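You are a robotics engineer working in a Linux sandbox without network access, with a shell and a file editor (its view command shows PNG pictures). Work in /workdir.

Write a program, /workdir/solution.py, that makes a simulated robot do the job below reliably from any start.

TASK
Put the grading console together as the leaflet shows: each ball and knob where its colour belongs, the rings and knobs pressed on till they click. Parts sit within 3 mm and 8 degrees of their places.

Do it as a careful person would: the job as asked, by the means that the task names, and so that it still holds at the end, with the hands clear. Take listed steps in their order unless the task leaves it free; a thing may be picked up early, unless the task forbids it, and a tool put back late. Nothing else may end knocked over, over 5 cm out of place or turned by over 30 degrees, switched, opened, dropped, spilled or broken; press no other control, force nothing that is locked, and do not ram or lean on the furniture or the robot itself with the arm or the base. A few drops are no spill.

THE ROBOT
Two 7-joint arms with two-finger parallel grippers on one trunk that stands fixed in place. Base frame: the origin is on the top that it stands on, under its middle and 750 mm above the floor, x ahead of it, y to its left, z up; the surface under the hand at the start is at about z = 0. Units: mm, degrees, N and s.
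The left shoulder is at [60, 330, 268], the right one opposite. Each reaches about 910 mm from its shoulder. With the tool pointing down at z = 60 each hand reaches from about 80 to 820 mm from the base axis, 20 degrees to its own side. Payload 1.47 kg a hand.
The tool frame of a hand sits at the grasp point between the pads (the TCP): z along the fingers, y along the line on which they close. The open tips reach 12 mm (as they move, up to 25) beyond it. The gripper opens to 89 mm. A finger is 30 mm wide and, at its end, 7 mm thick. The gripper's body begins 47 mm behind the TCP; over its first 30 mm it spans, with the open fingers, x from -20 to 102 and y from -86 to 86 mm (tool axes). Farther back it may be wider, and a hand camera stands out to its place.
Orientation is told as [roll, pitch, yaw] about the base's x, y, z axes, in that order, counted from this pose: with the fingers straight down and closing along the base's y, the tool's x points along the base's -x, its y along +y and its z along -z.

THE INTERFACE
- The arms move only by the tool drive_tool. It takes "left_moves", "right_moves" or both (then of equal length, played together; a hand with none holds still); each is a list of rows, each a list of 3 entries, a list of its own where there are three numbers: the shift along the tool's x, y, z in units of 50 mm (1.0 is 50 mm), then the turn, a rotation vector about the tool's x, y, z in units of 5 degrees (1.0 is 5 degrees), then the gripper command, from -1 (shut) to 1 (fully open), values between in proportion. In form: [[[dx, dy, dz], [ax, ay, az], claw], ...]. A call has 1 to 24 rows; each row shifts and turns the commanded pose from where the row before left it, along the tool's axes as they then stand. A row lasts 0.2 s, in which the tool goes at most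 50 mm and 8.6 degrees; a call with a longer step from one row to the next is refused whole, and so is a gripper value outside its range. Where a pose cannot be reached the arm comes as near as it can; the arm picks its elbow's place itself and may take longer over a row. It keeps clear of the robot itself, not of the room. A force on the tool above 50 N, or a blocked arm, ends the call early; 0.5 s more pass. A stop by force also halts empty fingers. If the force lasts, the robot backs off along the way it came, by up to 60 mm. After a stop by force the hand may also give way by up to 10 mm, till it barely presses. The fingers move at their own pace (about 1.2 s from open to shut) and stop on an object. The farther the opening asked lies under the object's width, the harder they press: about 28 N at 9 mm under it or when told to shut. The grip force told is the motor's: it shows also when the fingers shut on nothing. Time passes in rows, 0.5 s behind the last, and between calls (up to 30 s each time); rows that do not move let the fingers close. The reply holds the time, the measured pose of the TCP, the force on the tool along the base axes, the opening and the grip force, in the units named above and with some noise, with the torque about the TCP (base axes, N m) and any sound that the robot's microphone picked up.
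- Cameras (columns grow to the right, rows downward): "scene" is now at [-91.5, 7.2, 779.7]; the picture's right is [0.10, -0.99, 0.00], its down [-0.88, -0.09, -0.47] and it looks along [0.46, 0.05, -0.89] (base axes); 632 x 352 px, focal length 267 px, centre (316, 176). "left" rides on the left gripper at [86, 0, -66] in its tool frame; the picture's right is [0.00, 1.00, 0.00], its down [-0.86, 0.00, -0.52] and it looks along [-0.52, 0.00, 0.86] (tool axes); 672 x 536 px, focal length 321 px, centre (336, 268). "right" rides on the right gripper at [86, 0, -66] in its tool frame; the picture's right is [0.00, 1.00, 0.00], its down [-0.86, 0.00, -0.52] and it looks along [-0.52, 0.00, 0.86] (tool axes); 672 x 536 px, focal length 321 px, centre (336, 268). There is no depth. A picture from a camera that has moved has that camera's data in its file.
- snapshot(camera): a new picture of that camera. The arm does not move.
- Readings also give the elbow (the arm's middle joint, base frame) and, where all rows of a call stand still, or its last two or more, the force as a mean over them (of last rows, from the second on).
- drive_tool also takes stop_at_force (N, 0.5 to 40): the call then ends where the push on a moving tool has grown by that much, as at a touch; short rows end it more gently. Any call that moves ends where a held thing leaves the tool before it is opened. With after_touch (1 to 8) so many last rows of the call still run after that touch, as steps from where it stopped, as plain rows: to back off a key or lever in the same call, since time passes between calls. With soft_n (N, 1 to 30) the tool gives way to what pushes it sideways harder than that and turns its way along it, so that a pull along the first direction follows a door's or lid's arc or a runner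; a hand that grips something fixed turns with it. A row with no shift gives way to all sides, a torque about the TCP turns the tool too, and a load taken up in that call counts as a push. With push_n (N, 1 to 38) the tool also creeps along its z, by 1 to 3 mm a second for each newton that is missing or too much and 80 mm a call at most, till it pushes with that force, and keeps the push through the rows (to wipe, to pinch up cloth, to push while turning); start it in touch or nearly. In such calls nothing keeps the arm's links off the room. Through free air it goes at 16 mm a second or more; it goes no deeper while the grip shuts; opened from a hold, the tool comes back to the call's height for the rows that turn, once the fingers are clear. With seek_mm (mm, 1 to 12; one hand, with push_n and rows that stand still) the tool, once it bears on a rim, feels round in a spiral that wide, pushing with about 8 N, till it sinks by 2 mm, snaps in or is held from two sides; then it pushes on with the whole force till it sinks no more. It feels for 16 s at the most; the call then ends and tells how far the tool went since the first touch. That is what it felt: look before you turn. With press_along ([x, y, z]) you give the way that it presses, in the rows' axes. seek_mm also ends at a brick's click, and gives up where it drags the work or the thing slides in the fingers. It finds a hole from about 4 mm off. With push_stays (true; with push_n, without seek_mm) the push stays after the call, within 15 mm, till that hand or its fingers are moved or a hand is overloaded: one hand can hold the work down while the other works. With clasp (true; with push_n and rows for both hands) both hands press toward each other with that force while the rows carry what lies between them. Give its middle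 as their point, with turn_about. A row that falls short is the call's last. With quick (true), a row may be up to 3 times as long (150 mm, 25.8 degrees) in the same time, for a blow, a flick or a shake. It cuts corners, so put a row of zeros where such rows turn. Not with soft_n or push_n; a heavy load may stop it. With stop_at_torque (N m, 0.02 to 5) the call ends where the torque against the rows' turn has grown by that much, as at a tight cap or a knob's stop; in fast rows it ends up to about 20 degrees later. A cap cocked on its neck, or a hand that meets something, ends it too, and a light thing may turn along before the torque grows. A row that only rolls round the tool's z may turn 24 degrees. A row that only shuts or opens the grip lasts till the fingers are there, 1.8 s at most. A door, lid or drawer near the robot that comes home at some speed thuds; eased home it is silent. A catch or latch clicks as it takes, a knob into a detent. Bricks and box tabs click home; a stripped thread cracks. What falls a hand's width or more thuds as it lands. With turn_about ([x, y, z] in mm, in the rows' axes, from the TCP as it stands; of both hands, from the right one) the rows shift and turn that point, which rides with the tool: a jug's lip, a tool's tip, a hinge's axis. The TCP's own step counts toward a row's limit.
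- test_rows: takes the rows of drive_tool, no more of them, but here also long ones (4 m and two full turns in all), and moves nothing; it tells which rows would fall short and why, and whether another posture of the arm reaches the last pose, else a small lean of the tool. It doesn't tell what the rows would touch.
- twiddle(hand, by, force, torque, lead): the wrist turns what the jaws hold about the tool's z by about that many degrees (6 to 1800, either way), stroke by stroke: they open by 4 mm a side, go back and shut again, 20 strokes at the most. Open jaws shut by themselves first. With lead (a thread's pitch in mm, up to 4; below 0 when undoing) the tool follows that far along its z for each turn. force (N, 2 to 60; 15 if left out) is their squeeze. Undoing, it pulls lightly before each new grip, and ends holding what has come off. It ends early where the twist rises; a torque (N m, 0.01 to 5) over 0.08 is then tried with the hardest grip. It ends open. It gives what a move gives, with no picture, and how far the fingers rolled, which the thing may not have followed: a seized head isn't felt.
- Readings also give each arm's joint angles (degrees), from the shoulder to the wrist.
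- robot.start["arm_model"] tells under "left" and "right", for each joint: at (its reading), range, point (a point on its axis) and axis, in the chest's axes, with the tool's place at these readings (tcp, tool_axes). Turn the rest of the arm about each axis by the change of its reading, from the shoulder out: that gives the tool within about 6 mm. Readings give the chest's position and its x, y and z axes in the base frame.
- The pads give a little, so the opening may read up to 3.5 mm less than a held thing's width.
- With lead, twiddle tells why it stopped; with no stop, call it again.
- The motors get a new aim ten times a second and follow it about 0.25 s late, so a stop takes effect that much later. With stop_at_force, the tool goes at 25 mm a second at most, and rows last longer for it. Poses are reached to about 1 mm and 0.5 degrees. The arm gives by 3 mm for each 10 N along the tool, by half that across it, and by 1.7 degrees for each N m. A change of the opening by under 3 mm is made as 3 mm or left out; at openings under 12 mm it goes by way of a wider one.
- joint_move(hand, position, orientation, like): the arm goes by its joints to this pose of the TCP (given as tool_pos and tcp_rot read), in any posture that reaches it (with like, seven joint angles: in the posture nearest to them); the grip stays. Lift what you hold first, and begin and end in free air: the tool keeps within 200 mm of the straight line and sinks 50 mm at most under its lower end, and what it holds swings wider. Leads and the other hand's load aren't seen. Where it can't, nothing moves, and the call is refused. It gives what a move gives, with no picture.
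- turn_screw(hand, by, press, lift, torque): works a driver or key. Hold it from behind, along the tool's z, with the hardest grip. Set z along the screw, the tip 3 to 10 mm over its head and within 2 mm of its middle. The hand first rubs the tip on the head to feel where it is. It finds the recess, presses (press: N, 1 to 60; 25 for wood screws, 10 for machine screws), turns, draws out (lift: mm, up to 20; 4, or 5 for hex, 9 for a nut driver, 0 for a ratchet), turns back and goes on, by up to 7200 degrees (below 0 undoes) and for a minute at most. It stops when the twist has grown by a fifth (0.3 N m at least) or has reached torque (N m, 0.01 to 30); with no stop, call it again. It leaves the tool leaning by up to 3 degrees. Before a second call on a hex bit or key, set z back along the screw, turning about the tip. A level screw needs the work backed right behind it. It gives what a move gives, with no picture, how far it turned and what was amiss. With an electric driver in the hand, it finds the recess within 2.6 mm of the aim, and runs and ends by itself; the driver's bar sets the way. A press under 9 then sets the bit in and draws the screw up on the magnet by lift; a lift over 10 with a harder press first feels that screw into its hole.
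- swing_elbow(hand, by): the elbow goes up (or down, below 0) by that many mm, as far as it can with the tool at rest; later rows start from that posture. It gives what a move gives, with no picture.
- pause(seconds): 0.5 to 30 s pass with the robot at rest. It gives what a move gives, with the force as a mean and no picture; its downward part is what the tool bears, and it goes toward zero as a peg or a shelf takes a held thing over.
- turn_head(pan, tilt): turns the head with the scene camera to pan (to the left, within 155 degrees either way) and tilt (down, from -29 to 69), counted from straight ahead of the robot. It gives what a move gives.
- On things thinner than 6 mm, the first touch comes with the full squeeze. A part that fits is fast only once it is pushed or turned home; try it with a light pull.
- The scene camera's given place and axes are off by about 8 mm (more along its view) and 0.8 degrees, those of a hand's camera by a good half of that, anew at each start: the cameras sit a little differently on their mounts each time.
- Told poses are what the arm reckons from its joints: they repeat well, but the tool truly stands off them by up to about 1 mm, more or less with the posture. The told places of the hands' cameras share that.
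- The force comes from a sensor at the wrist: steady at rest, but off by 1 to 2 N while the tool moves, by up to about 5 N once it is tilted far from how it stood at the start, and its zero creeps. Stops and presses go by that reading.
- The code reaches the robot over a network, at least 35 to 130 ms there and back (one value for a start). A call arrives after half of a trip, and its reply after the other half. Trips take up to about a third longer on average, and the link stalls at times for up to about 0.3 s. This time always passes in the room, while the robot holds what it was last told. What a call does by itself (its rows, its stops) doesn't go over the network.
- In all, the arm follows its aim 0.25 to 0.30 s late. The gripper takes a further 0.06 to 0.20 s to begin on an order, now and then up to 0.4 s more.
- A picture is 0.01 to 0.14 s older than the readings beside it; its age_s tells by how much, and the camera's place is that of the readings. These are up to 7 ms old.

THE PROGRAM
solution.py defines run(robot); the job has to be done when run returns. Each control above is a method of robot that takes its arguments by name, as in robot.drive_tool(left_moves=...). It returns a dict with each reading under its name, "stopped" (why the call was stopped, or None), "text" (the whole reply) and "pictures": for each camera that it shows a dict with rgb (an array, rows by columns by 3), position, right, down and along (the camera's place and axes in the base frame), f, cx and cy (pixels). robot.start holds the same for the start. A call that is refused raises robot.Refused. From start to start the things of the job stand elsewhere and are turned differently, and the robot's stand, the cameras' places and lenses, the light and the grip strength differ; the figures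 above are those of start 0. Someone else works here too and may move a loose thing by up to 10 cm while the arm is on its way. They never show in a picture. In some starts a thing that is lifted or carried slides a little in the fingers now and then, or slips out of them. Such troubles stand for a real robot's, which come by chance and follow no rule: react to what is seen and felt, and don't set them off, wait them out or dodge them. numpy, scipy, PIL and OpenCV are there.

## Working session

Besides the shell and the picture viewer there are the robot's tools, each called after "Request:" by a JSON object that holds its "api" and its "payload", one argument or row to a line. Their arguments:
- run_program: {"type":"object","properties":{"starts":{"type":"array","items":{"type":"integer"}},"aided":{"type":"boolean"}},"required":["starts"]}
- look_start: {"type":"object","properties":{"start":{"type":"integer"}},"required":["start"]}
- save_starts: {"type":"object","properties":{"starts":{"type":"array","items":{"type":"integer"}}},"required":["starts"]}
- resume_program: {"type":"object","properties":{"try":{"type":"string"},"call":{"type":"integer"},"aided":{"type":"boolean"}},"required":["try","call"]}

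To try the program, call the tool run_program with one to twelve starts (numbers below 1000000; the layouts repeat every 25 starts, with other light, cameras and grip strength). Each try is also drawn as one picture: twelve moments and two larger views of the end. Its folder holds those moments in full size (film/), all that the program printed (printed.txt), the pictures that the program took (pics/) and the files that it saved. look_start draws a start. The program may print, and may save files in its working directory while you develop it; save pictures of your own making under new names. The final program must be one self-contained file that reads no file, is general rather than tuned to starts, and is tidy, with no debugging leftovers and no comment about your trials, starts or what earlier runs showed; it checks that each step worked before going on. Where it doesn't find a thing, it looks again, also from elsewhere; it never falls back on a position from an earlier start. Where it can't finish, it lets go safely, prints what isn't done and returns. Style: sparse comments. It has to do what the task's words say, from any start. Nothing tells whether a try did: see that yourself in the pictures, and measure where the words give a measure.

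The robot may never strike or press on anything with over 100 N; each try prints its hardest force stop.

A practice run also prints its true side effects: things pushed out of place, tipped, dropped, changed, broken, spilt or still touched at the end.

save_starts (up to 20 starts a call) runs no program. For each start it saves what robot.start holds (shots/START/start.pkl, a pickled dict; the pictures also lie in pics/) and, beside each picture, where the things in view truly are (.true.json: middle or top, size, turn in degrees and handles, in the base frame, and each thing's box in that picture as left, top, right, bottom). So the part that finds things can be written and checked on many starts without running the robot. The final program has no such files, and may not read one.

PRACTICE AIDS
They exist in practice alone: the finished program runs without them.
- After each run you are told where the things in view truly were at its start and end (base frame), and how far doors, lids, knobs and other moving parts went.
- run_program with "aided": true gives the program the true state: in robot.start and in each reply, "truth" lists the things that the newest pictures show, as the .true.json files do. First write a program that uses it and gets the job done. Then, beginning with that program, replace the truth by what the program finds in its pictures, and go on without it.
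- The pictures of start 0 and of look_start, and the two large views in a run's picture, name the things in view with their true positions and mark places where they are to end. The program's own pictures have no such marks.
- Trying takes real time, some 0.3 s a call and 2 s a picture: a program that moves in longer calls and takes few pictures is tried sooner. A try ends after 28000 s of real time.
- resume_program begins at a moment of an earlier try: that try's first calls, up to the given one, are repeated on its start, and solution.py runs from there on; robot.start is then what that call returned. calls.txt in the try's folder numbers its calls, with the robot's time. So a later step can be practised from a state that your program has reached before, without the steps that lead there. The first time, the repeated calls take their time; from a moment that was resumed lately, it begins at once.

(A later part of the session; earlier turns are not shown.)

```bash
cd /workdir; cat src/b_vision.py
```

```text
class View:
    """One picture, with its camera's pose corrected by the mount's error."""

    def __init__(self, picture, mount=np.zeros(6), white=np.ones(3)):
        self.rgb = np.asarray(picture['rgb'], np.float32)
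        u, _, vt = np.linalg.svd(np.array([picture['right'], picture['down'], picture['along']], float).T)
        self.told = np.array(picture['position'], float), u @ vt
        self.f, self.middle = picture['f'], np.array([picture['cx'], picture['cy']]) - 0.5
        self.white = white
        self.remount(mount)
        self.free = np.zeros(self.rgb.shape[:2], np.float32)
        self.free[3:-3, 3:-3] = 1
        self.smooth = cv2.GaussianBlur(self.rgb, (0, 0), 0.8)
        self.tensor = gradient_tensor(self.smooth)
        self.grain = 1.0 + 2.0 * np.sqrt(np.median(self.tensor[..., 0] + self.tensor[..., 2]))

    def remount(self, mount):
        position, axes = self.told
        self.eye, self.axes = position + axes @ mount[:3], axes @ turn(mount[3:])

    def mask_gripper(self, pose, width, margin):
        cover = np.zeros(self.free.shape, np.uint8)
        for box in gripper_boxes(width):
            corners = self.project(pose.to_base(list(product(*box.T))))
            cv2.fillConvexPoly(cover, cv2.convexHull(np.round(corners).astype(np.int32)), 1)
        self.free[cv2.dilate(cover, np.ones((2 * margin + 1,) * 2, np.uint8)) > 0] = 0

    def project(self, points):
        q = (points - self.eye) @ self.axes
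        return q[..., :2] / np.maximum(q[..., 2:], 1.0) * self.f + self.middle

    def on_plane(self, uv, z):
        ray = np.concatenate([(uv - self.middle) / self.f, np.ones_like(uv[..., :1])], -1) @ self.axes.T
        return self.eye + ray * (z - self.eye[2]) / ray[..., 2:]

    def sees(self, points):
        return sample(self.free, self.project(points)) > 0.5

    def colour(self, points):
        """The median colour at these points, the light's cast taken out."""
        seen = points[self.sees(points)]
        return np.median(sample(self.smooth, self.project(seen)), 0) / self.white if len(seen) else np.ones(3)

    def from_above(self, middle, z, half, step):
        span = np.arange(-half, half, step)
        points = np.stack(np.meshgrid(middle[0] + span, middle[1] + span, [z], indexing='ij'), -1)[:, :, 0]
        uv = self.project(points)
        return points, sample(self.smooth, uv), sample(self.free, uv)


def sample(image, uv, mode=cv2.INTER_LINEAR):
    uv = np.clip(uv, -50, 2000).astype(np.float32)
    if uv.ndim == 2:
        return cv2.remap(image, uv[None], None, mode)[0]
    return cv2.remap(image, uv, None, mode)


def gradient_tensor(image):
    gx, gy = (cv2.Scharr(image, cv2.CV_32F, i, 1 - i, scale=1 / 32) for i in (1, 0))
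    return np.dstack([np.einsum('ijk,ijk->ij', a, b) for a, b in ((gx, gx), (gx, gy), (gy, gy))])


def colour_name(rgb, names):
    """The first name is the one for no colour."""
    hue, saturation, _ = cv2.cvtColor(np.float32([[rgb / max(rgb.max(), 1e-6)]]), cv2.COLOR_RGB2HSV)[0, 0]
    if saturation < 0.36:
        return names[0]
    name = min(names[1:], key=lambda n: abs(wrap(hue - HUES[n])), default=None)
    return name if name and abs(wrap(hue - HUES[name])) < 35 else None


def outline(part, eye):
    """The part's visible edges as points, tangents and weights."""
    kind, centre, axis = part.kind, part.centre, part.axis
    sight = eye - centre
    if kind is BALL:
        radial, tangent = circle(unit(sight), 48)
        sine = kind.radius / norm(sight)
        return centre + kind.radius * (sine * unit(sight) + np.sqrt(1 - sine ** 2) * radial), tangent, np.ones(48)
    radial, tangent = circle(axis, 48 if kind is RING else 32)
    r, h, (inset, c) = kind.radius, kind.height / 2, kind.chamfer
    bevel = c * radial + inset * axis
    rims = [(r, -h, -axis, radial, 0.4), (r, h - c, radial, bevel, 0.15), (r - inset, h, bevel, axis, 0.4)]
    if kind.bore:
        rims.append((kind.bore, h, axis, axis, 1.0))
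    pieces = []
    for radius, height, below, above, crease in rims:
        points = centre + radius * radial + height * axis
        faces = sum((((eye - points) * normal).sum(1) > 0).astype(int) for normal in (below, above))
        pieces.append((points[faces > 0], tangent[faces > 0], np.where(faces == 1, 1.0, crease)[faces > 0]))
    across = sight - (sight @ axis) * axis
    if norm(across) > 1.2 * r:
        sine = r / norm(across)
        count = int(kind.height / 2.2 * norm(across) / norm(sight))
        heights = np.linspace(-h, h - c, count + 2)[1:-1, None]
        for side in (-1, 1):
            out = sine * unit(across) + side * np.sqrt(1 - sine ** 2) * cross(axis, unit(across))
            pieces.append((centre + r * out + heights * axis, np.tile(axis, (count, 1)), np.ones(count)))
    return [np.concatenate(column) for column in zip(*pieces)]


class Edges:
    """The picture's edges (or bright lines) across a model's points."""
    STEP = 0.5

    def __init__(self, view, points, tangents, reach, lines=False):
        self.uv = view.project(points)
        along = unit(view.project(points + 0.2 * tangents) - self.uv)
        self.normal = along[:, ::-1] * [1, -1]
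        q = (points - view.eye) @ view.axes
        pull = np.c_[self.normal, -(self.normal * q[:, :2]).sum(1) / q[:, 2]] * view.f / q[:, 2:]
        self.pull = pull @ view.axes.T
        self.span = np.arange(-np.ceil(reach), np.ceil(reach) + 0.1, self.STEP)
        track = self.uv[:, None] + self.span[:, None] * self.normal[:, None]
        if lines:
            grey = sample(view.smooth, track, cv2.INTER_CUBIC).mean(2)
            sides = np.pad(grey, ((0, 0), (6, 6)), 'edge')
            strength = grey
            contrast = np.maximum(grey - np.maximum(sides[:, :-12], sides[:, 12:]), 0)
            quality = contrast ** 2 / (contrast ** 2 + (3 * view.grain) ** 2)
        else:
            xx, xy, yy = np.moveaxis(sample(view.tensor, track, cv2.INTER_CUBIC), 2, 0)
            nx, ny = self.normal.T[..., None]
            total = np.maximum(xx + yy, 1e-6)
            across = np.clip(nx * nx * xx + 2 * nx * ny * xy + ny * ny * yy, 1e-6, total)
            strength = np.sqrt(across)
            quality = np.maximum(5 * across - 4 * total, 0) / (total + view.grain ** 2)
            quality *= np.sqrt(strength / cv2.dilate(strength, np.ones((1, 13), np.uint8)))
        before, here, after = strength[:, :-2], strength[:, 1:-1], strength[:, 2:]
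        quality = quality[:, 1:-1] * ((here > before) & (here >= after))
        offset = self.span[1:-1] + self.STEP * 0.5 * (after - before) / np.maximum(2 * here - before - after, 1e-6)
        best = np.argsort(-quality, 1)[:, :3 + int(reach / 4)]
        self.quality = np.take_along_axis(quality, best, 1)
        self.offset = np.take_along_axis(np.clip(offset, -99, 99), best, 1)

    def nearest(self, shift, blur):
        """For each point, moved across by shift, the best edge's offset and how well it fits."""
        fit = self.quality * np.exp(-0.5 * ((self.offset - shift[:, None]) / blur) ** 2)
        rows, best = np.arange(len(fit)), fit.argmax(1)
        return self.offset[rows, best], fit[rows, best]

    def search(self, slopes, weights, ranges):
        """The best step on a grid; slopes are pixels across for each unit of each freedom."""
        ranges = np.asarray(ranges, float)
        counts = np.ceil(ranges * np.sqrt((slopes ** 2).mean(0)) / 0.8)
        coarse = max(1.0, (np.prod(2 * counts + 1) / 8000) ** (1 / max(1, np.count_nonzero(counts))))
        grid = np.stack(np.meshgrid(*[np.linspace(-r, r, 2 * int(np.ceil(n / coarse)) + 1)
                                      for r, n in zip(ranges, counts)]), -1).reshape(-1, len(ranges))
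        apart = (self.span[:, None] - self.offset[:, None]) / coarse
        table = (self.quality[:, None] * np.exp(-0.5 * apart ** 2)).max(2) * weights[:, None]
        cells = np.clip(np.rint((grid @ slopes.T - self.span[0]) / self.STEP), 0, len(self.span) - 1).astype(int)
        votes = table[np.arange(len(table)), cells].sum(1)
        return grid[np.argmax(votes * (1 - 0.02 * ((grid / np.maximum(ranges, 1e-6)) ** 2).sum(1)))]

    def polish(self, slopes, weights, step, stiffness, pulled_to):
        for blur in (1.6, 1.2, 0.9, 0.8):
            offset, fit = self.nearest(slopes @ step, blur)
            weighted = slopes.T * (weights * fit)
            step = np.linalg.solve(weighted @ slopes + np.diag(stiffness), weighted @ offset + stiffness * pulled_to)
        return step, weights @ self.nearest(slopes @ step, 0.9)[1] / weights.sum()


def freedom(shift=None, about=None, reach=0.0, sway=10.0):
    """One way that a part may move in a fit: searched within reach, held back beyond about sway."""
    return np.r_[np.zeros(3) if shift is None else shift, np.zeros(3) if about is None else about, reach, sway]


def fit_part(view, part, freedoms, bench=None):
    """Moves the part till its outline lies on the picture's edges, and scores the match."""
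    freedoms = np.array(freedoms)
    shifts, abouts, ranges = freedoms[:, :3], freedoms[:, 3:6], freedoms[:, 6]
    stiffness, gone = 1 / freedoms[:, 7] ** 2, np.zeros(len(freedoms))
    for first in (True, False):
        points, tangents, weights = outline(part, view.eye)
        seen = view.sees(points)
        if bench and not first:
            seen &= ~bench.hides(points + 2 * UP, view.eye)
        share = weights[seen].sum() / weights.sum()
        if share < 0.4:
            return replace(part, score=0.0)
        points, tangents, weights = points[seen], tangents[seen], weights[seen]
        distance = norm(part.centre - view.eye)
        scale = view.f / max((part.centre - view.eye) @ view.axes[:, 2], 30)
        edges = Edges(view, points, tangents, 4 + first * 1.4 * scale * (ranges * norm(shifts)).max())
        slopes = edges.pull @ shifts.T + cross(points - part.centre, edges.pull) @ np.radians(abouts.T)
        step = edges.search(slopes, weights, ranges) if first else np.zeros(len(freedoms))
        step, score = edges.polish(slopes, weights, step, stiffness, -gone)
        gone += step
        part = replace(part, centre=part.centre + step @ shifts, axis=turn(step @ abouts) @ part.axis,
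                       score=score * min(1.0, 0.45 + 0.65 * share), distance=distance)
        if score < 0.25:
            break
    return part


def slide(reach):
    return [freedom(shift=level(a), reach=reach) for a in (0.0, 90.0)]


def fit_resting(view, part, reach, bench):
    """Fits a part that lies on something, so that its height is known."""
    freedoms = slide(reach)
    if part.lying:
        freedoms.append(freedom(about=UP, reach=15, sway=30))
    if part.kind is RING and part.axis[2] < 0.999:
        freedoms += [freedom(about=level(a), sway=1.5) for a in (0.0, 90.0)] + [freedom(shift=UP, sway=0.7)]
    return fit_part(view, part, freedoms, bench)


def name_colour(view, part):
    if part.kind is RING:
        spots = part.centre + 5.5 * part.axis + 23 * circle(part.axis, 24)[0]
    else:
        sight = unit(view.eye - part.centre)
        shares = (0.2, 0.4, 0.55) if part.kind is BALL else (0.25, 0.5, 0.7)
        spots = part.centre + np.concatenate([s * part.kind.radius * circle(sight, 12)[0] for s in shares])
    return colour_name(view.colour(spots), part.kind.colours)


def bore_contrast(view, part):
    """How plainly the knob's end that faces the camera shows a hole (0: not at all)."""
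    out = part.axis * np.sign((view.eye - part.centre) @ part.axis)
    face, radial = part.centre + out * KNOB.height / 2, circle(out, 12)[0]
    middles = face + np.r_[[np.zeros(3)], radial[::2], 2 * radial][:, None]
    hole, rim = (sample(view.smooth, view.project(middles + r * radial)).sum(2) for r in (1.4, 5.5))
    return max(0.0, ((np.percentile(rim, 38, axis=1) - hole.mean(1)) / (np.median(rim, 1) + 20)).max())


@lru_cache(maxsize=None)
def circle_kernels(radius, blur):
    y, x = np.mgrid[-int(radius + 3 * blur):int(radius + 3 * blur) + 1, -int(radius + 3 * blur):int(radius + 3 * blur) + 1]
    band = np.exp(-0.5 * ((np.hypot(x, y) - radius) / blur) ** 2)
    twice = 2 * np.arctan2(y, x)
    return [np.float32(band * f(twice) / band.sum()) for f in (np.cos, np.sin)]


def round_spots(view, middle, z, radii, half):
    """Where round outlines with these radii may lie at this height."""
    points, image, free = view.from_above(middle, z, half, 1.0)
    xx, xy, yy = np.moveaxis(gradient_tensor(image), 2, 0)
    damp = cv2.erode(free, np.ones((3, 3), np.uint8)) / (xx + yy + (1.5 * view.grain) ** 2)
    fields = np.float32((xx - yy) * damp), np.float32(2 * xy * damp)
    answer = sum(cv2.filter2D(f, -1, k, borderType=cv2.BORDER_CONSTANT)
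                 for radius in radii for f, k in zip(fields, circle_kernels(radius, 1.8))) / len(radii)
    peaks = (answer == cv2.dilate(answer, np.ones((11, 11), np.uint8))) & (answer > 0.14) & (free > 0.5)
    return points[peaks][np.argsort(-answer[peaks])]


def guesses(view, bench, kind, spot):
    """The ways a part could lie so that it shows at this spot."""
    uv = view.project(spot)
    for floor in (0.0, BOARD_TOP, PLATE_TOP):
        if abs(floor - spot[2]) > 30 + 10 * (floor < PLATE_TOP):
            continue
        if kind is RING:
            top = view.on_plane(uv, floor + kind.height)
            for _ in range(2):
                ring = bench.resting_ring(top[:2])
                top = view.on_plane(uv, ring.centre[2] + kind.height / 2)
            yield bench.resting_ring((top - ring.axis * kind.height / 2)[:2])
            if bench.floor(top) == floor and ring.axis[2] < 0.999:
                yield Part(RING, view.on_plane(uv, floor + kind.height) - UP * kind.height / 2)
            continue
        centre = view.on_plane(uv, floor + (kind.radius if kind is BALL else 14))
        if floor not in bench.floor(centre + 6 * level(np.arange(0, 360, 90))):
            continue
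        yield Part(kind, np.array([*centre[:2], floor + kind.height / 2]))
        if kind is KNOB:
            for yaw in range(0, 180, 30):
                yield Part(kind, view.on_plane(uv, floor + kind.radius), level(float(yaw)))


def plausible(bench, part):
    local = bench.frame.to_local(part.centre)
    if bench.wall_gap(part.centre) < 0.6 * min(part.kind.radius, part.kind.height / 2):
        return False
    if part.kind is RING:
        return True
    floor = part.centre[2] - (part.kind.radius if part.lying else part.kind.height / 2)
    floors = bench.floor(part.centre + (2 if floor > 5 else 8) * level(np.arange(0, 360, 45)))
    on_floor = (abs(floors - floor) < 2).any() if floor > 5 else (floors == 0).all()
    return on_floor and not (part.kind is BALL and norm(local[:2] - SOCKETS).min() < 16)


def find_parts(view, bench, half=330):
    """All the loose parts that this picture shows."""
    ahead = view.on_plane(view.middle - [0, 60], 0.0)
    half = min(half, int(1.1 * view.eye[2]))
    found = []
    for (kind, radii, height), floor in product(
            ((RING, (RING.bore, 28.5), 11), (BALL, (21.0,), 20), (KNOB, (11.0,), 16)), (6.0, PLATE_TOP)):
        spots = round_spots(view, ahead, floor + height, radii, half)
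        if len(spots):
            near_console = box_gap(bench.frame.to_local(spots) * [1, 1, 0] + UP, BODY)
            keep = near_console < 8 if floor == PLATE_TOP else near_console > 0
            spots = spots[keep & ~bench.hides(spots + 8 * UP, view.eye)]
        for spot in spots[:12]:
            if any(p.score > 0.7 and norm(p.centre - view.on_plane(view.project(spot), p.centre[2])) < p.spread
                   and p.kind is not KNOB for p in found):
                continue
            fits = [fit_resting(view, g, 5.0, bench) for g in guesses(view, bench, kind, spot)]
            fits = [p for p in fits if p.score > 0.3 and plausible(bench, p)]
            if fits:
                best = max(fits, key=lambda p: p.score - 0.04 * p.lying)
                best.colour = name_colour(view, best)
                if best.colour:
                    found.append(best)
    kept = bench.fitted()
    for part in sorted(found, key=lambda p: -p.score):
        if not any(part.overlaps(other) for other in kept):
            kept.append(part)
    return [part for part in kept if part.score > 0.42]


def fit_held(view, tool, held):
    """The held part in the tool's frame, as the picture shows it."""
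    x, y, z = tool.axes.T
    freedoms = [freedom(shift=x, reach=7), freedom(shift=z, reach=6), freedom(shift=y, reach=1.5, sway=2)]
    if held.kind is not BALL:
        freedoms += [freedom(about=y, reach=10, sway=6), freedom(about=x, sway=1.0)]
    fits = []
    for pitch, shift in [(0, 0 * UP)] + [(p, s) for p in (0, -22, 22, -45, 45) for s in (0 * UP, 9 * UP)][1:]:
        guess = replace(held, centre=held.centre + shift, axis=turn([0, pitch, 0]) @ held.axis)
        fits.append(fit_part(view, tool.part_to_base(guess), freedoms))
        if fits[0].score > 0.5:
            break
    best = max(fits, key=lambda p: p.score)
    return tool.part_to_local(best) if best.score > 0.35 else held


def fit_seated(view, part):
    freedoms = slide(5.0) + [freedom(shift=UP, reach=2, sway=1.5)]
    if part.kind is not BALL:
        freedoms += [freedom(about=level(a), sway=3) for a in (0.0, 90.0)]
    return fit_part(view, part, freedoms)


def is_seated(view, part, expected):
    if part.kind is BALL:
        cap = expected.centre + 17 * UP + 8 * circle(UP, 12)[0]
        plate = expected.centre + 2 * UP + 38 * circle(UP, 12)[0]
        colour = view.colour(cap)
        return colour_name(colour, BALL.colours) == expected.colour and colour.max() > 0.8 * view.colour(plate).max()
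    return (part.score > 0.35 and norm((part.centre - expected.centre)[:2]) < 2.8 and part.axis[2] > 0.99
            and name_colour(view, part) == expected.colour)


def console_guesses(view):
    """Frames where a dark plate of the console's size lies on something lighter, the likeliest first."""
    points, image, free = view.from_above((350, 0), 35, 520, 5.0)
    light = np.log(image.mean(2) + 10)
    light[free < 0.5] = np.median(light[free > 0.5])
    offsets = 5.0 * np.stack(np.mgrid[-45:46, -45:46, 0:1], -1)[:, :, 0]
    yaws, scores = np.arange(-90, 90, 5), []
    for yaw in yaws:
        local = Frame.flat(0, 0, yaw).to_local(offsets)
        score = 0
        for (i, silhouette), side in product(((0, 98), (1, 173)), (-1, 1)):
            out, beside = side * local[..., i] - silhouette, abs(local[..., 1 - i]) < BODY[1, 1 - i]
            outer, inner = (beside & (abs(out - middle) < 12) for middle in (12, -12))
            score = score + np.tanh(2 * cv2.filter2D(light, -1, np.float32(outer / outer.sum() - inner / inner.sum())))
        scores.append(score * (norm(points[..., :2]) < 680))
    best, turned = np.max(scores, 0), yaws[np.argmax(scores, 0)]
    peaks = (best == cv2.dilate(best, np.ones((21, 21), np.uint8))) & (best > 1.7)
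    found = sorted(zip(-best[peaks], *points[peaks].T[:2], turned[peaks]))
    return [Frame.flat(x, y, yaw + 180 * (level(yaw)[:2] @ (x, y) < 0)) for _, x, y, yaw in found[:2]]


def console_marks(bench):
    """Circles that show where the console is: the printed ones, or else the edges of the rings."""
    ringed = [seat.spot for seat in bench.seats if seat.kind is RING and seat.filled]
    top = RING.seated + RING.height / 2
    marks = [(spot, PLATE_TOP, 30.0) for spot in SOCKETS if spot not in ringed]
    printed = bool(marks)
    marks = marks or [(spot, top, r) for spot in ringed for r in (RING.bore, RING.radius - RING.chamfer[0])]
    radial, tangent = circle(UP, 48)
    points = np.concatenate([np.array([*spot, z]) + r * radial for spot, z, r in marks])
    return points, np.tile(tangent, (len(marks), 1)), printed


def console_edges(view, bench, frame, reach):
    local, tangents, printed = console_marks(bench)
    seen = view.sees(frame.to_base(local))
    if seen.sum() < 30:
        return None, None
    points = frame.to_base(local[seen])
    scale = view.f / ((points - view.eye) @ view.axes[:, 2]).min()
    return local[seen], Edges(view, points, tangents[seen] @ frame.axes.T, 6 + 1.6 * scale * reach, printed)


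def fit_console(view, bench, reach):
    """The console's frame as this picture has it, and how well it matches."""
    frame, score, gone = bench.frame, 0.0, np.zeros(4)
    stiffness = 1 / (np.array([2, 2, 2, 0.05]) * reach) ** 2
    for span in [reach / 3 ** i for i in range(3) if reach / 3 ** i > 3] + [0]:
        local, edges = console_edges(view, bench, frame, span)
        if edges is None:
            return frame, 0.0
        slopes = np.c_[edges.pull, np.radians(cross(local @ frame.axes.T, edges.pull)[:, 2])]
        weights = np.ones(len(local))
        step = edges.search(slopes, weights, span * np.array([1, 1, 0.2, 0.12]))
        step, score = edges.polish(slopes, weights, step, stiffness, -gone)
        gone += step
        frame = Frame(frame.origin + step[:3], turn(step[3] * UP) @ frame.axes)
    return frame, score


def calibrate(sightings, bench):
    """The camera's mount and the console's frame that agree best with these (view, frame) pairs."""
    marks = []
    for view, frame in sightings:
        local, edges = console_edges(view, bench, frame, 0)
        offset, fit = edges.nearest(np.zeros(len(local)), 1.5)
        marks.append((view, local, edges.uv + offset[:, None] * edges.normal, edges.normal * fit[:, None]))

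    def misfit(x):
        errors = [x[:3] / 5.0, x[3:6] / 0.45]
        for view, local, uv, normal in marks:
            view.remount(x[:6])
            errors.append(((view.project(Frame.flat(*x[6:]).to_base(local)) - uv) * normal).sum(1) * 0.6)
        return np.concatenate(errors)

    start = np.r_[np.zeros(6), bench.frame.origin[:2], bench.frame.yaw]
    x = least_squares(misfit, start, loss='soft_l1').x
    misfit(x)
    return x[:6], Frame.flat(*x[6:])


def light_cast(views, frame):
    """The colour that the grey plate takes on in these pictures."""
    plate = frame.to_base([(x, y, PLATE_TOP) for x in (8, 16, 24) for y in range(-150, 151, 10)])
    colour = np.median([view.colour(plate) for view in views], 0) / PLATE_TINT
    return colour / colour.mean()
```

```bash
cd /workdir; cat src/c_arm.py src/d_plan.py
```

```text
class Arm:
    """One arm with its gripper and camera."""

    def __init__(self, robot, name):
        self.robot, self.name = robot, name
        model, chest = robot.start['arm_model'][name], np.array(robot.start['chest position'])
        self.model_angles, self.limits = np.array(model['at']), np.array(model['range'])
        self.pivots, self.spins = np.array(model['point']) + chest, unit(np.array(model['axis']))
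        self.model_tool = Frame(np.array(model['tcp']) + chest, np.array(model['tool_axes']).T)
        self.shoulder = self.pivots[0]
        self.mount, self.white = np.zeros(6), np.ones(3)
        self.asked_width, self.held, self.clicked = FULL_OPEN, None, False
        self.read(robot.start)

    def read(self, reply):
        position, (roll, lean, yaw), self.joints, self.force, self.width = (
            np.array(reply[f'{self.name}_{key}'], float)
            for key in ('tool_pos', 'tcp_rot', 'joint angles', 'ft_force', 'grip_width'))
        self.pose = Frame(position, tool_axes(yaw, lean, roll))
        sounds = str(reply.get('heard', ''))
        if 'snap' in sounds or 'pop' in sounds:
            self.clicked = sounds.rfind('snap') > sounds.rfind('pop')

    def call(self, control, **arguments):
        try:
            reply = getattr(self.robot, control)(**arguments)
        except self.robot.Refused as refusal:
            raise Refusal(f'{control} was refused: {refusal}') from None
        self.read(reply)
        if self.held and self.width < self.asked_width + 6:
            part, self.held = self.pose.part_to_base(self.held), None
            raise Slip(part)
        return bool(reply['stopped'])

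    def forward(self, joints):
        """For rows of joint angles: the tool's poses, and a point on each joint's axis with its direction."""
        angles = np.radians(joints - self.model_angles)[..., None, None]
        skew = cross(np.eye(3), self.spins[:, None])
        steps = np.eye(3) + np.sin(angles) * skew + (1 - np.cos(angles)) * (skew @ skew)
        axes, point, pivots, spins = np.tile(np.eye(3), (len(joints), 1, 1)), self.pivots[0], [], []
        for i, link in enumerate(np.diff(self.pivots, axis=0, append=[self.model_tool.origin])):
            pivots.append(np.broadcast_to(point, (len(joints), 3)))
            spins.append(axes @ self.spins[i])
            axes = axes @ steps[:, i]
            point = point + axes @ link
        return Frame(point, axes @ self.model_tool.axes), np.stack(pivots, 1), np.stack(spins, 1)

    def inverse(self, poses, swivels):
        """Elbow-up joint angles for poses with the third joint at these angles, and whether each is in reach."""
        joints = np.tile([0, 0, 0, 125, 0, 55, 0.0], (len(swivels), 1))
        joints[:, 0] = heading(poses.origin - WRIST * poses.axes[..., 2] - self.shoulder) * self.spins[0, 2]
        joints[:, 2] = swivels
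        tool, _, spins = self.forward(joints)
        have, want = tool.axes[..., 1], poses.axes[..., 1]
        joints[:, 6] = np.degrees(np.arctan2((cross(have, want) * spins[:, 6]).sum(1), (have * want).sum(1)))
        for _ in range(16):
            tool, pivots, spins = self.forward(joints)
            error = np.c_[poses.origin - tool.origin, 100 * cross(tool.axes.mT, poses.axes.mT).sum(1)]
            if norm(error).max() < 0.3:
                break
            slopes = np.concatenate([cross(spins, tool.origin[:, None] - pivots), 200 * spins], 2)
            slopes[:, 2] = 0
            step = np.degrees(np.linalg.solve(slopes @ slopes.mT + 25 * np.eye(7), slopes @ error[..., None])[..., 0])
            joints += step * 25 / np.maximum(abs(step).max(1, keepdims=True), 25)
        joints[:, 6] = wrap(joints[:, 6])
        inside = ((joints > self.limits[:, 0] + 4) & (joints < self.limits[:, 1] - 4)).all(1)
        return joints, inside & (norm(error) < 0.3) & (joints[:, 3] > 25) & (joints[:, 5] > 12)

    def link_gap(self, joints, bench):
        tool, pivots, _ = self.forward(joints)
        hand = tool.origin - 170 * tool.axes[..., 2]
        spine = np.r_[np.linspace(pivots[:, 3], pivots[:, 4], 9), np.linspace(pivots[:, 5], hand, 4)]
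        return np.minimum(bench.wall_gap(spine), spine[..., 2] - BOARD_TOP).min(0) - 48

    def may_reach(self, poses):
        """A quick test of many poses by where the wrist would be."""
        wrist = poses.origin - WRIST * poses.axes[..., 2]
        return (abs(norm(wrist - self.shoulder) - 485) < 310) & (norm((wrist - self.shoulder * [1, -1, 1])[:, :2]) > 205)

    def clear_of_robot(self, pose):
        """Whether the hand keeps the distance that the robot asks for from both arms' bases."""
        hand = pose.to_base(gripper_points(70))[:, :2]
        return norm(hand - self.shoulder[:2]).min() > 74 and norm(hand - self.shoulder[:2] * [1, -1]).min() > 150

    def posture(self, bench, *poses):
        """Joint angles for the first pose, from which the others are in reach too, or None."""
        swivels = (0, 30, -30, 55, -55)
        joints, fine = self.inverse(Frame.stack(poses * len(swivels)), np.repeat(swivels, len(poses)))
        for rows, ok in zip(joints.reshape(-1, len(poses), 7), fine.reshape(-1, len(poses)).all(1)):
            if ok and np.ptp(rows, axis=0).max() < 70 and self.link_gap(rows, bench).min() > 8:
                return rows[0]
        return None

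    def twist(self, pose):
        """How far the wrist is wound at this pose, from the middle of its range."""
        return wrap(pose.yaw - heading(pose.origin - self.shoulder) - 180)

    def body(self):
        """Points on the hand and on what it holds, in the tool's frame."""
        points = gripper_points(round(float(self.width)))
        return np.r_[points, hull_points(self.held)] if self.held else points

    def drive(self, rows, **options):
        claw = 2 * self.asked_width / FULL_OPEN - 1
        rows = [[(shift / 50).tolist(), (about / 5).tolist(), claw] for shift, about in rows]
        return any(self.call('drive_tool', **{f'{self.name}_moves': rows[i:i + 24]}, **options)
                   for i in range(0, len(rows), 24))

    def line(self, goal, step=30.0, **options):
        """Moves the tool straight to the goal; tells whether it was stopped."""
        shift, about = goal.origin - self.pose.origin, turn_between(self.pose.axes, goal.axes)
        count = int(max(1, np.ceil(norm(shift) / step), np.ceil(norm(about) / 6)))
        return self.drive([(shift @ self.pose.axes @ turn(about * i / count) / count, about / count)
                           for i in range(count)], **options)

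    def feel(self, goal, force, step=2.5):
        return self.line(goal, step, stop_at_force=force)

    def rise(self, height):
        """Lifts the hand straight up till its lowest point is this high."""
        missing = height - self.pose.to_base(self.body())[:, 2].min()
        if missing > 2 and self.line(self.pose.shifted(missing * UP), 20.0):
            raise Setback('the hand was stopped on its way up')

    def grip(self, width):
        if width != self.asked_width:
            self.asked_width = float(width)
            self.drive([(np.zeros(3), np.zeros(3))])

    def swing_gap(self, start, end, bench):
        """The clearance at steps along a move by the joints."""
        joints = np.linspace(start, end, 3 + int(max(abs(end - start)[:6].max() / 4, abs(end - start)[6] / 15)))
        tool = self.forward(joints)[0]
        hand = bench.air_gap(self.body() @ tool.axes.mT + tool.origin[:, None]).min(1)
        return np.minimum(hand, self.link_gap(joints, bench))

    def route(self, goal, joints, bench):
        """Stops (pose, joints) on a clear way to the goal, as low as may be."""
        def tucked(pose, lift, radius):
            out = pose.origin - self.shoulder
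            inward = (np.clip(norm(out[:2]), *radius) - norm(out[:2])) * level(heading(out))
            return pose.shifted(lift * UP + inward)

        for radius, lift in product(((0, 900), (300, 420), (250, 280)), (0, 25, 60, 120, 200)):
            vias = [tucked(pose, lift, radius) for pose in (self.pose, goal)]
            for chosen in ([vias[1]], [vias[0]], vias) if lift or radius[0] else ([],):
                stops = [(pose, self.posture(bench, pose)) for pose in chosen] + [(goal, joints)]
                if any(q is None for _, q in stops):
                    continue
                path = [self.joints] + [q for _, q in stops]
                gaps = np.concatenate([self.swing_gap(a, b, bench) for a, b in zip(path, path[1:])])
                if gaps.min() >= min(10, gaps[0] - 1, gaps[-1] - 1):
                    return stops
        raise Refusal('there is no clear way for the arm')

    def travel(self, goal, joints, bench):
        if norm(goal.origin - self.pose.origin) < 40 and abs(joints - self.joints).max() < 15:
            stopped = self.line(goal)
        else:
            self.rise(CARRY_HEIGHT)
            stopped = any(self.swing(pose, q) for pose, q in self.route(goal, joints, bench))
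        if stopped or norm(goal.origin - self.pose.origin) > 8:
            raise Refusal('the arm did not get where it was sent')

    def swing(self, pose, joints):
        angles = Rotation.from_matrix(pose.axes @ TOOL_DOWN).as_euler('xyz', degrees=True)
        return self.call('joint_move', hand=self.name, position=pose.origin.tolist(),
                         orientation=angles.tolist(), like=joints.tolist())

    def park(self, bench):
        outward = 48.0 * np.sign(self.shoulder[1])
        spot = self.shoulder + 290 * level(outward) + 40 * UP
        if norm(self.pose.origin - spot) > 10:
            pose = Frame(spot, tool_axes(outward + 180 + np.clip(self.twist(self.pose), -140, 140)))
            self.travel(pose, self.inverse(Frame.stack([pose]), [0])[0][0], bench)

    def look(self):
        view = View(self.robot.snapshot(camera=self.name)['pictures'][self.name], self.mount, self.white)
        view.mask_gripper(self.pose, self.width, 1 if self.mount.any() else 18)
        return view
@dataclass
class Plan:
    cost: float
    arm: Arm
    pose: Frame
    width: float = 0.0
    held: Part = None
    hover: Frame = None
    joints: np.ndarray = None

    def at_hand(self):
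        """Whether the arm already hovers about where this plan begins."""
        pose = self.arm.pose
        return norm(self.hover.origin - pose.origin) < 25 and norm(turn_between(pose.axes, self.hover.axes)) < 12


def pose_for(held, part, yaw, lean=0.0):
    """The tool's pose that makes the held part coincide with the given one."""
    axes = tool_axes(yaw, lean)
    axes = tipping(axes @ held.axis, part.axis) @ axes
    return Frame(part.centre - axes @ held.centre, axes)


def grips(part):
    """Ways to hold a part, as (cost, the part in the tool's frame, the tool's yaws, its lean)."""
    tip, any_yaw = tip_reach(2 * part.kind.radius), np.arange(0, 360, 15.0)
    depths = {BALL: ((6, 0), (2.5, 4)), RING: ((3.5, 0), (2, 3)), KNOB: ((5.5, 0), (1.5, 2), (-3, 7))}[part.kind]
    leans = (0, -15, 15, -30, 30, -42, 42)
    if part.lying:
        depths, leans = ((8.5, 0), (5, 3)), (0, -10, -20, -30, -42, 15, 30, 45, 60)
    for (depth, cost), lean, x in product(depths, leans, (0, -4, 4, -8, 8, -11, 11)):
        sine, cosine = np.sin(np.radians(lean)), np.cos(np.radians(lean))
        inside = (depth - (15 * np.sign(lean) + x) * sine) / cosine
        if inside < min(1.0, depth):
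            continue
        held = replace(part, centre=np.array([x, 0, tip - inside]), axis=np.array([sine, 0, -cosine]))
        cost += 0.04 * x * x + 0.2 * abs(lean) * (not part.lying) + max(0, depth - inside)
        if part.upright:
            yield cost, held, any_yaw, lean
        elif part.lying:
            for side in (-1, 1):
                for axis, yaw in (([cosine, 0, sine], heading(-side * part.axis)),
                                  ([0, 1.0, 0], heading(side * part.axis) - 90)):
                    held = replace(held, axis=side * np.array(axis))
                    yield cost + min(set_down_leans(held), default=[99])[0], held, [yaw], lean
        else:
            held = replace(held, axis=-held.axis)
            yield cost + min(set_down_leans(held), default=[99])[0], held, any_yaw, lean


def set_down_leans(held):
    """(cost, lean, the tool's height) for setting a held part down so that it stands, or else lies."""
    slant = np.degrees(np.arctan2(held.axis[0], -held.axis[2]))
    body = gripper_points(round(held.across))
    for lean in np.r_[np.clip(slant, -30, 62), np.arange(-20, 63, 10.25) if held.kind is KNOB else []]:
        tool = Frame(np.zeros(3), tool_axes(0, lean))
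        part = tool.part_to_base(held)
        off, height = np.degrees(np.arccos(np.clip(part.axis[2], -1, 1))), part.half_height - part.centre[2]
        drop = max(0, (2 + 8 * (body[:, 2] < -10) - tool.to_base(body)[:, 2]).max() - height)
        if off < 31 or held.kind is RING:
            yield 0.2 * off + 2.5 * drop + 0.02 * abs(lean), lean, height + drop
        elif abs(off - 90) < 31:
            yield 30 + 0.2 * abs(off - 90) + 2.5 * drop + 0.02 * abs(lean), lean, height + drop


class Planner:
    """Picks hands and poses; costs weigh tight room, awkward grips and long ways."""

    def __init__(self, arms, bench):
        self.arms, self.bench = arms, bench
        self.active = arms[0]
        self.failed = []

    @staticmethod
    def strain(arm, points):
        across = -np.sign(arm.shoulder[1]) * points[..., 1]
        return 0.03 * np.maximum(0, norm((points - arm.shoulder)[..., :2]) - 580) + 0.02 * np.maximum(0, across - 80)

    def effort(self, arm, poses):
        def likeness(pose):
            return norm((poses.origin - pose.origin)[:, :2]), (poses.axes * pose.axes).sum((1, 2))

        away, aligned = likeness(arm.pose)
        cost = 0.008 * abs(arm.twist(poses) - arm.twist(arm.pose)) + 3 * ((away > 20) | (aligned < 2.97))
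        for away, aligned in (likeness(pose) for other, pose in self.failed if other is arm):
            cost += (away < 50) * (6 + 20 * (aligned > 2.75))
        return np.where(arm.may_reach(poses), cost + self.strain(arm, poses.origin) + 3 * (arm is not self.active), np.inf)

    def crowding(self, pose, widths, skip):
        body = np.concatenate([gripper_points(round(w)) for w in widths])
        points, bulky = pose.to_base(body), 5 * (body[:, 2] < -10)
        floor = (self.bench.floor_gap(points) - bulky).min()
        gap = (self.bench.gap(points, skip) - bulky).min() if floor > 0.3 else -np.inf
        return 8 * max(0, 1.9 - floor) + 0.25 * max(0, 9 - gap) ** 2 if gap > -1 else np.inf

    def cheapest(self, plans, surcharge, descend=True):
        """The best plan that its arm can carry out, or None."""
        best, lowest, costs = None, 150.0, np.array([plan.cost for plan in plans], float)
        for arm in {plan.arm for plan in plans}:
            mine = [i for i, plan in enumerate(plans) if plan.arm is arm]
            costs[mine] += self.effort(arm, Frame.stack([plans[i].pose for i in mine]))
        for i in np.argsort(costs):
            if costs[i] >= lowest - 0.3:
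                break
            plan = plans[i]
            if not plan.arm.clear_of_robot(plan.pose):
                continue
            plan.hover = plan.pose
            if descend:
                body = np.r_[gripper_points(round(plan.width)), hull_points(plan.held)]
                plan.hover = plan.pose.shifted(max(35, CARRY_HEIGHT - plan.pose.to_base(body)[:, 2].min()) * UP)
            plan.cost = costs[i] + surcharge(plan)
            if plan.cost < lowest:
                plan.joints = plan.arm.posture(self.bench, plan.hover, *[plan.pose] * descend)
                if plan.joints is not None:
                    plan.cost += 0.06 * abs(plan.joints[2])
                    if plan.cost < lowest:
                        best, lowest = plan, plan.cost
        return best

    def view(self, target, distance, sights, arms=None):
        """A look at the target along one of the sights, each (cost, yaw, angle from the vertical)."""
        plans = []
        for arm, (cost, yaw, tilt), (extra, lean) in product(arms or self.arms, sights, ((0, 18), (2, 0), (2, 34))):
            eye = target + distance * (np.cos(np.radians(tilt)) * UP - np.sin(np.radians(tilt)) * level(yaw))
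            axes = tool_axes(yaw, lean - tilt)
            plans.append(Plan(cost + extra, arm, Frame(eye - axes @ CAMERA, axes)))

        def surcharge(plan):
            body = plan.pose.to_base(plan.arm.body())
            blocked = self.bench.air_gap(body).min() < 15 or self.bench.table_margin(body).min() < 0
            return np.inf if blocked or self.bench.hides(target[None], plan.pose.to_base(CAMERA))[0] else 0

        return self.cheapest(plans, surcharge, descend=False)

    def grasp(self, part, seat):
        ways = [(cost, held, pose_for(held, part, yaw, lean)) for cost, held, yaws, lean in grips(part) for yaw in yaws]
        plans = []
        for arm in self.arms:
            seating = self.seating(arm, next(grips(seat.part(self.bench.frame)))[1], seat)
            onward = part.upright * (self.strain(arm, seating.pose.origin) if seating else 30)
            plans += [Plan(cost + extra + onward, arm, pose, held.across + spare, held)
                      for (cost, held, pose), (spare, extra) in product(ways, ((16, 0), (9, 3)))]

        def surcharge(plan):
            cost = self.crowding(plan.pose, (plan.width, plan.held.across), part.centre)
            if np.isfinite(cost):
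                cost += 12 * self.bench.hides(hull_points(part) + 2 * UP, plan.hover.to_base(CAMERA)).mean()
            return cost

        return self.cheapest(plans, surcharge)

    def seating(self, arm, held, seat):
        if held.axis[2] > -0.78:
            return None
        part, size = seat.part(self.bench.frame), 2 * seat.kind.radius
        plans = []
        for yaw in np.arange(-180, 180, 15.0):
            pose = pose_for(held, part, self.bench.frame.yaw + yaw)
            drop = max(0, PLATE_TOP + 2 - pose.to_base(gripper_points(round(size)))[:, 2].min())
            if drop < (16 if seat.kind is BALL else 3):
                plans.append(Plan(0.025 * abs(yaw), arm, pose.shifted(drop * UP), size + 11, held))
        return self.cheapest(plans, lambda plan: self.crowding(plan.pose, (size, plan.width), part.centre))

    def pressing(self, seat):
        part = seat.part(self.bench.frame)
        width = {BALL: 51, RING: 44, KNOB: 0}[seat.kind]
        held = Part(seat.kind, (tip_reach(width) + part.half_height) * UP, -UP)
        plans = [Plan(0.01 * abs(yaw), arm, pose_for(held, part, self.bench.frame.yaw + yaw), width, held)
                 for arm in self.arms for yaw in np.arange(-180, 180, 15.0)]
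        return self.cheapest(plans, lambda plan: self.crowding(plan.pose, (width,), part.centre))

    def free_spots(self, held, seat):
        """Flat, roomy spots for a part on its way to the seat, as (cost, spot)."""
        bench, here = self.bench, self.active.pose.origin
        spots = bench.frame.to_base(list(product(range(-245, 130, 20), range(-400, 401, 20), [0])))
        spots[:, 2] = bench.floor(spots)
        round_about = spots[:, None] + (held.kind.radius + 20) * level(np.arange(0, 360, 30))
        flat = (bench.floor_gap(round_about + 5 * UP).min(1) > 4.9) & (bench.floor(round_about) == spots[:, 2:]).all(1)
        room = bench.gap(spots + 10 * UP) - held.kind.radius
        goal = seat.part(bench.frame).centre
        taker = min(self.arms, key=lambda arm: norm(goal - arm.shoulder) - 130 * (arm is self.active))
        cost = 0.15 * np.maximum(0, 65 - room) + 0.01 * norm((spots - here)[:, :2]) + 0.005 * norm(spots - goal)
        for arm in (self.active, taker):
            cost += 0.1 * np.maximum(0, abs(norm((spots - arm.shoulder)[:, :2]) - 450) - 150)
        chosen = []
        for i in np.argsort(cost):
            if flat[i] and room[i] > 30 and spots[i, 2] < PLATE_TOP and all(norm(spots[i] - s) > 35 for _, s in chosen):
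                chosen.append((cost[i], spots[i]))
        return chosen[:14]

    def set_down(self, held, seat):
        size, plans = held.across, []
        for (cost, spot), (extra, lean, height), yaw in product(
                self.free_spots(held, seat), sorted(set_down_leans(held))[:4], np.arange(0, 360, 22.5)):
            axes = tool_axes(yaw, lean)
            origin = spot - axes @ held.centre * [1, 1, 0] + height * UP
            plans.append(Plan(cost + extra, self.active, Frame(origin, axes), size + 14, held))

        def surcharge(plan):
            cost, part = self.crowding(plan.pose, (size, plan.width), None), plan.pose.part_to_base(held)
            if part.lying and np.isfinite(cost):
                regrip = Frame(part.centre + 18 * UP, tool_axes(heading(-part.axis)))
                if plan.arm.posture(self.bench, regrip) is None:
                    return np.inf
                cost += self.crowding(regrip, (plan.width,), None)
            return cost

        return self.cheapest(plans, surcharge)
```

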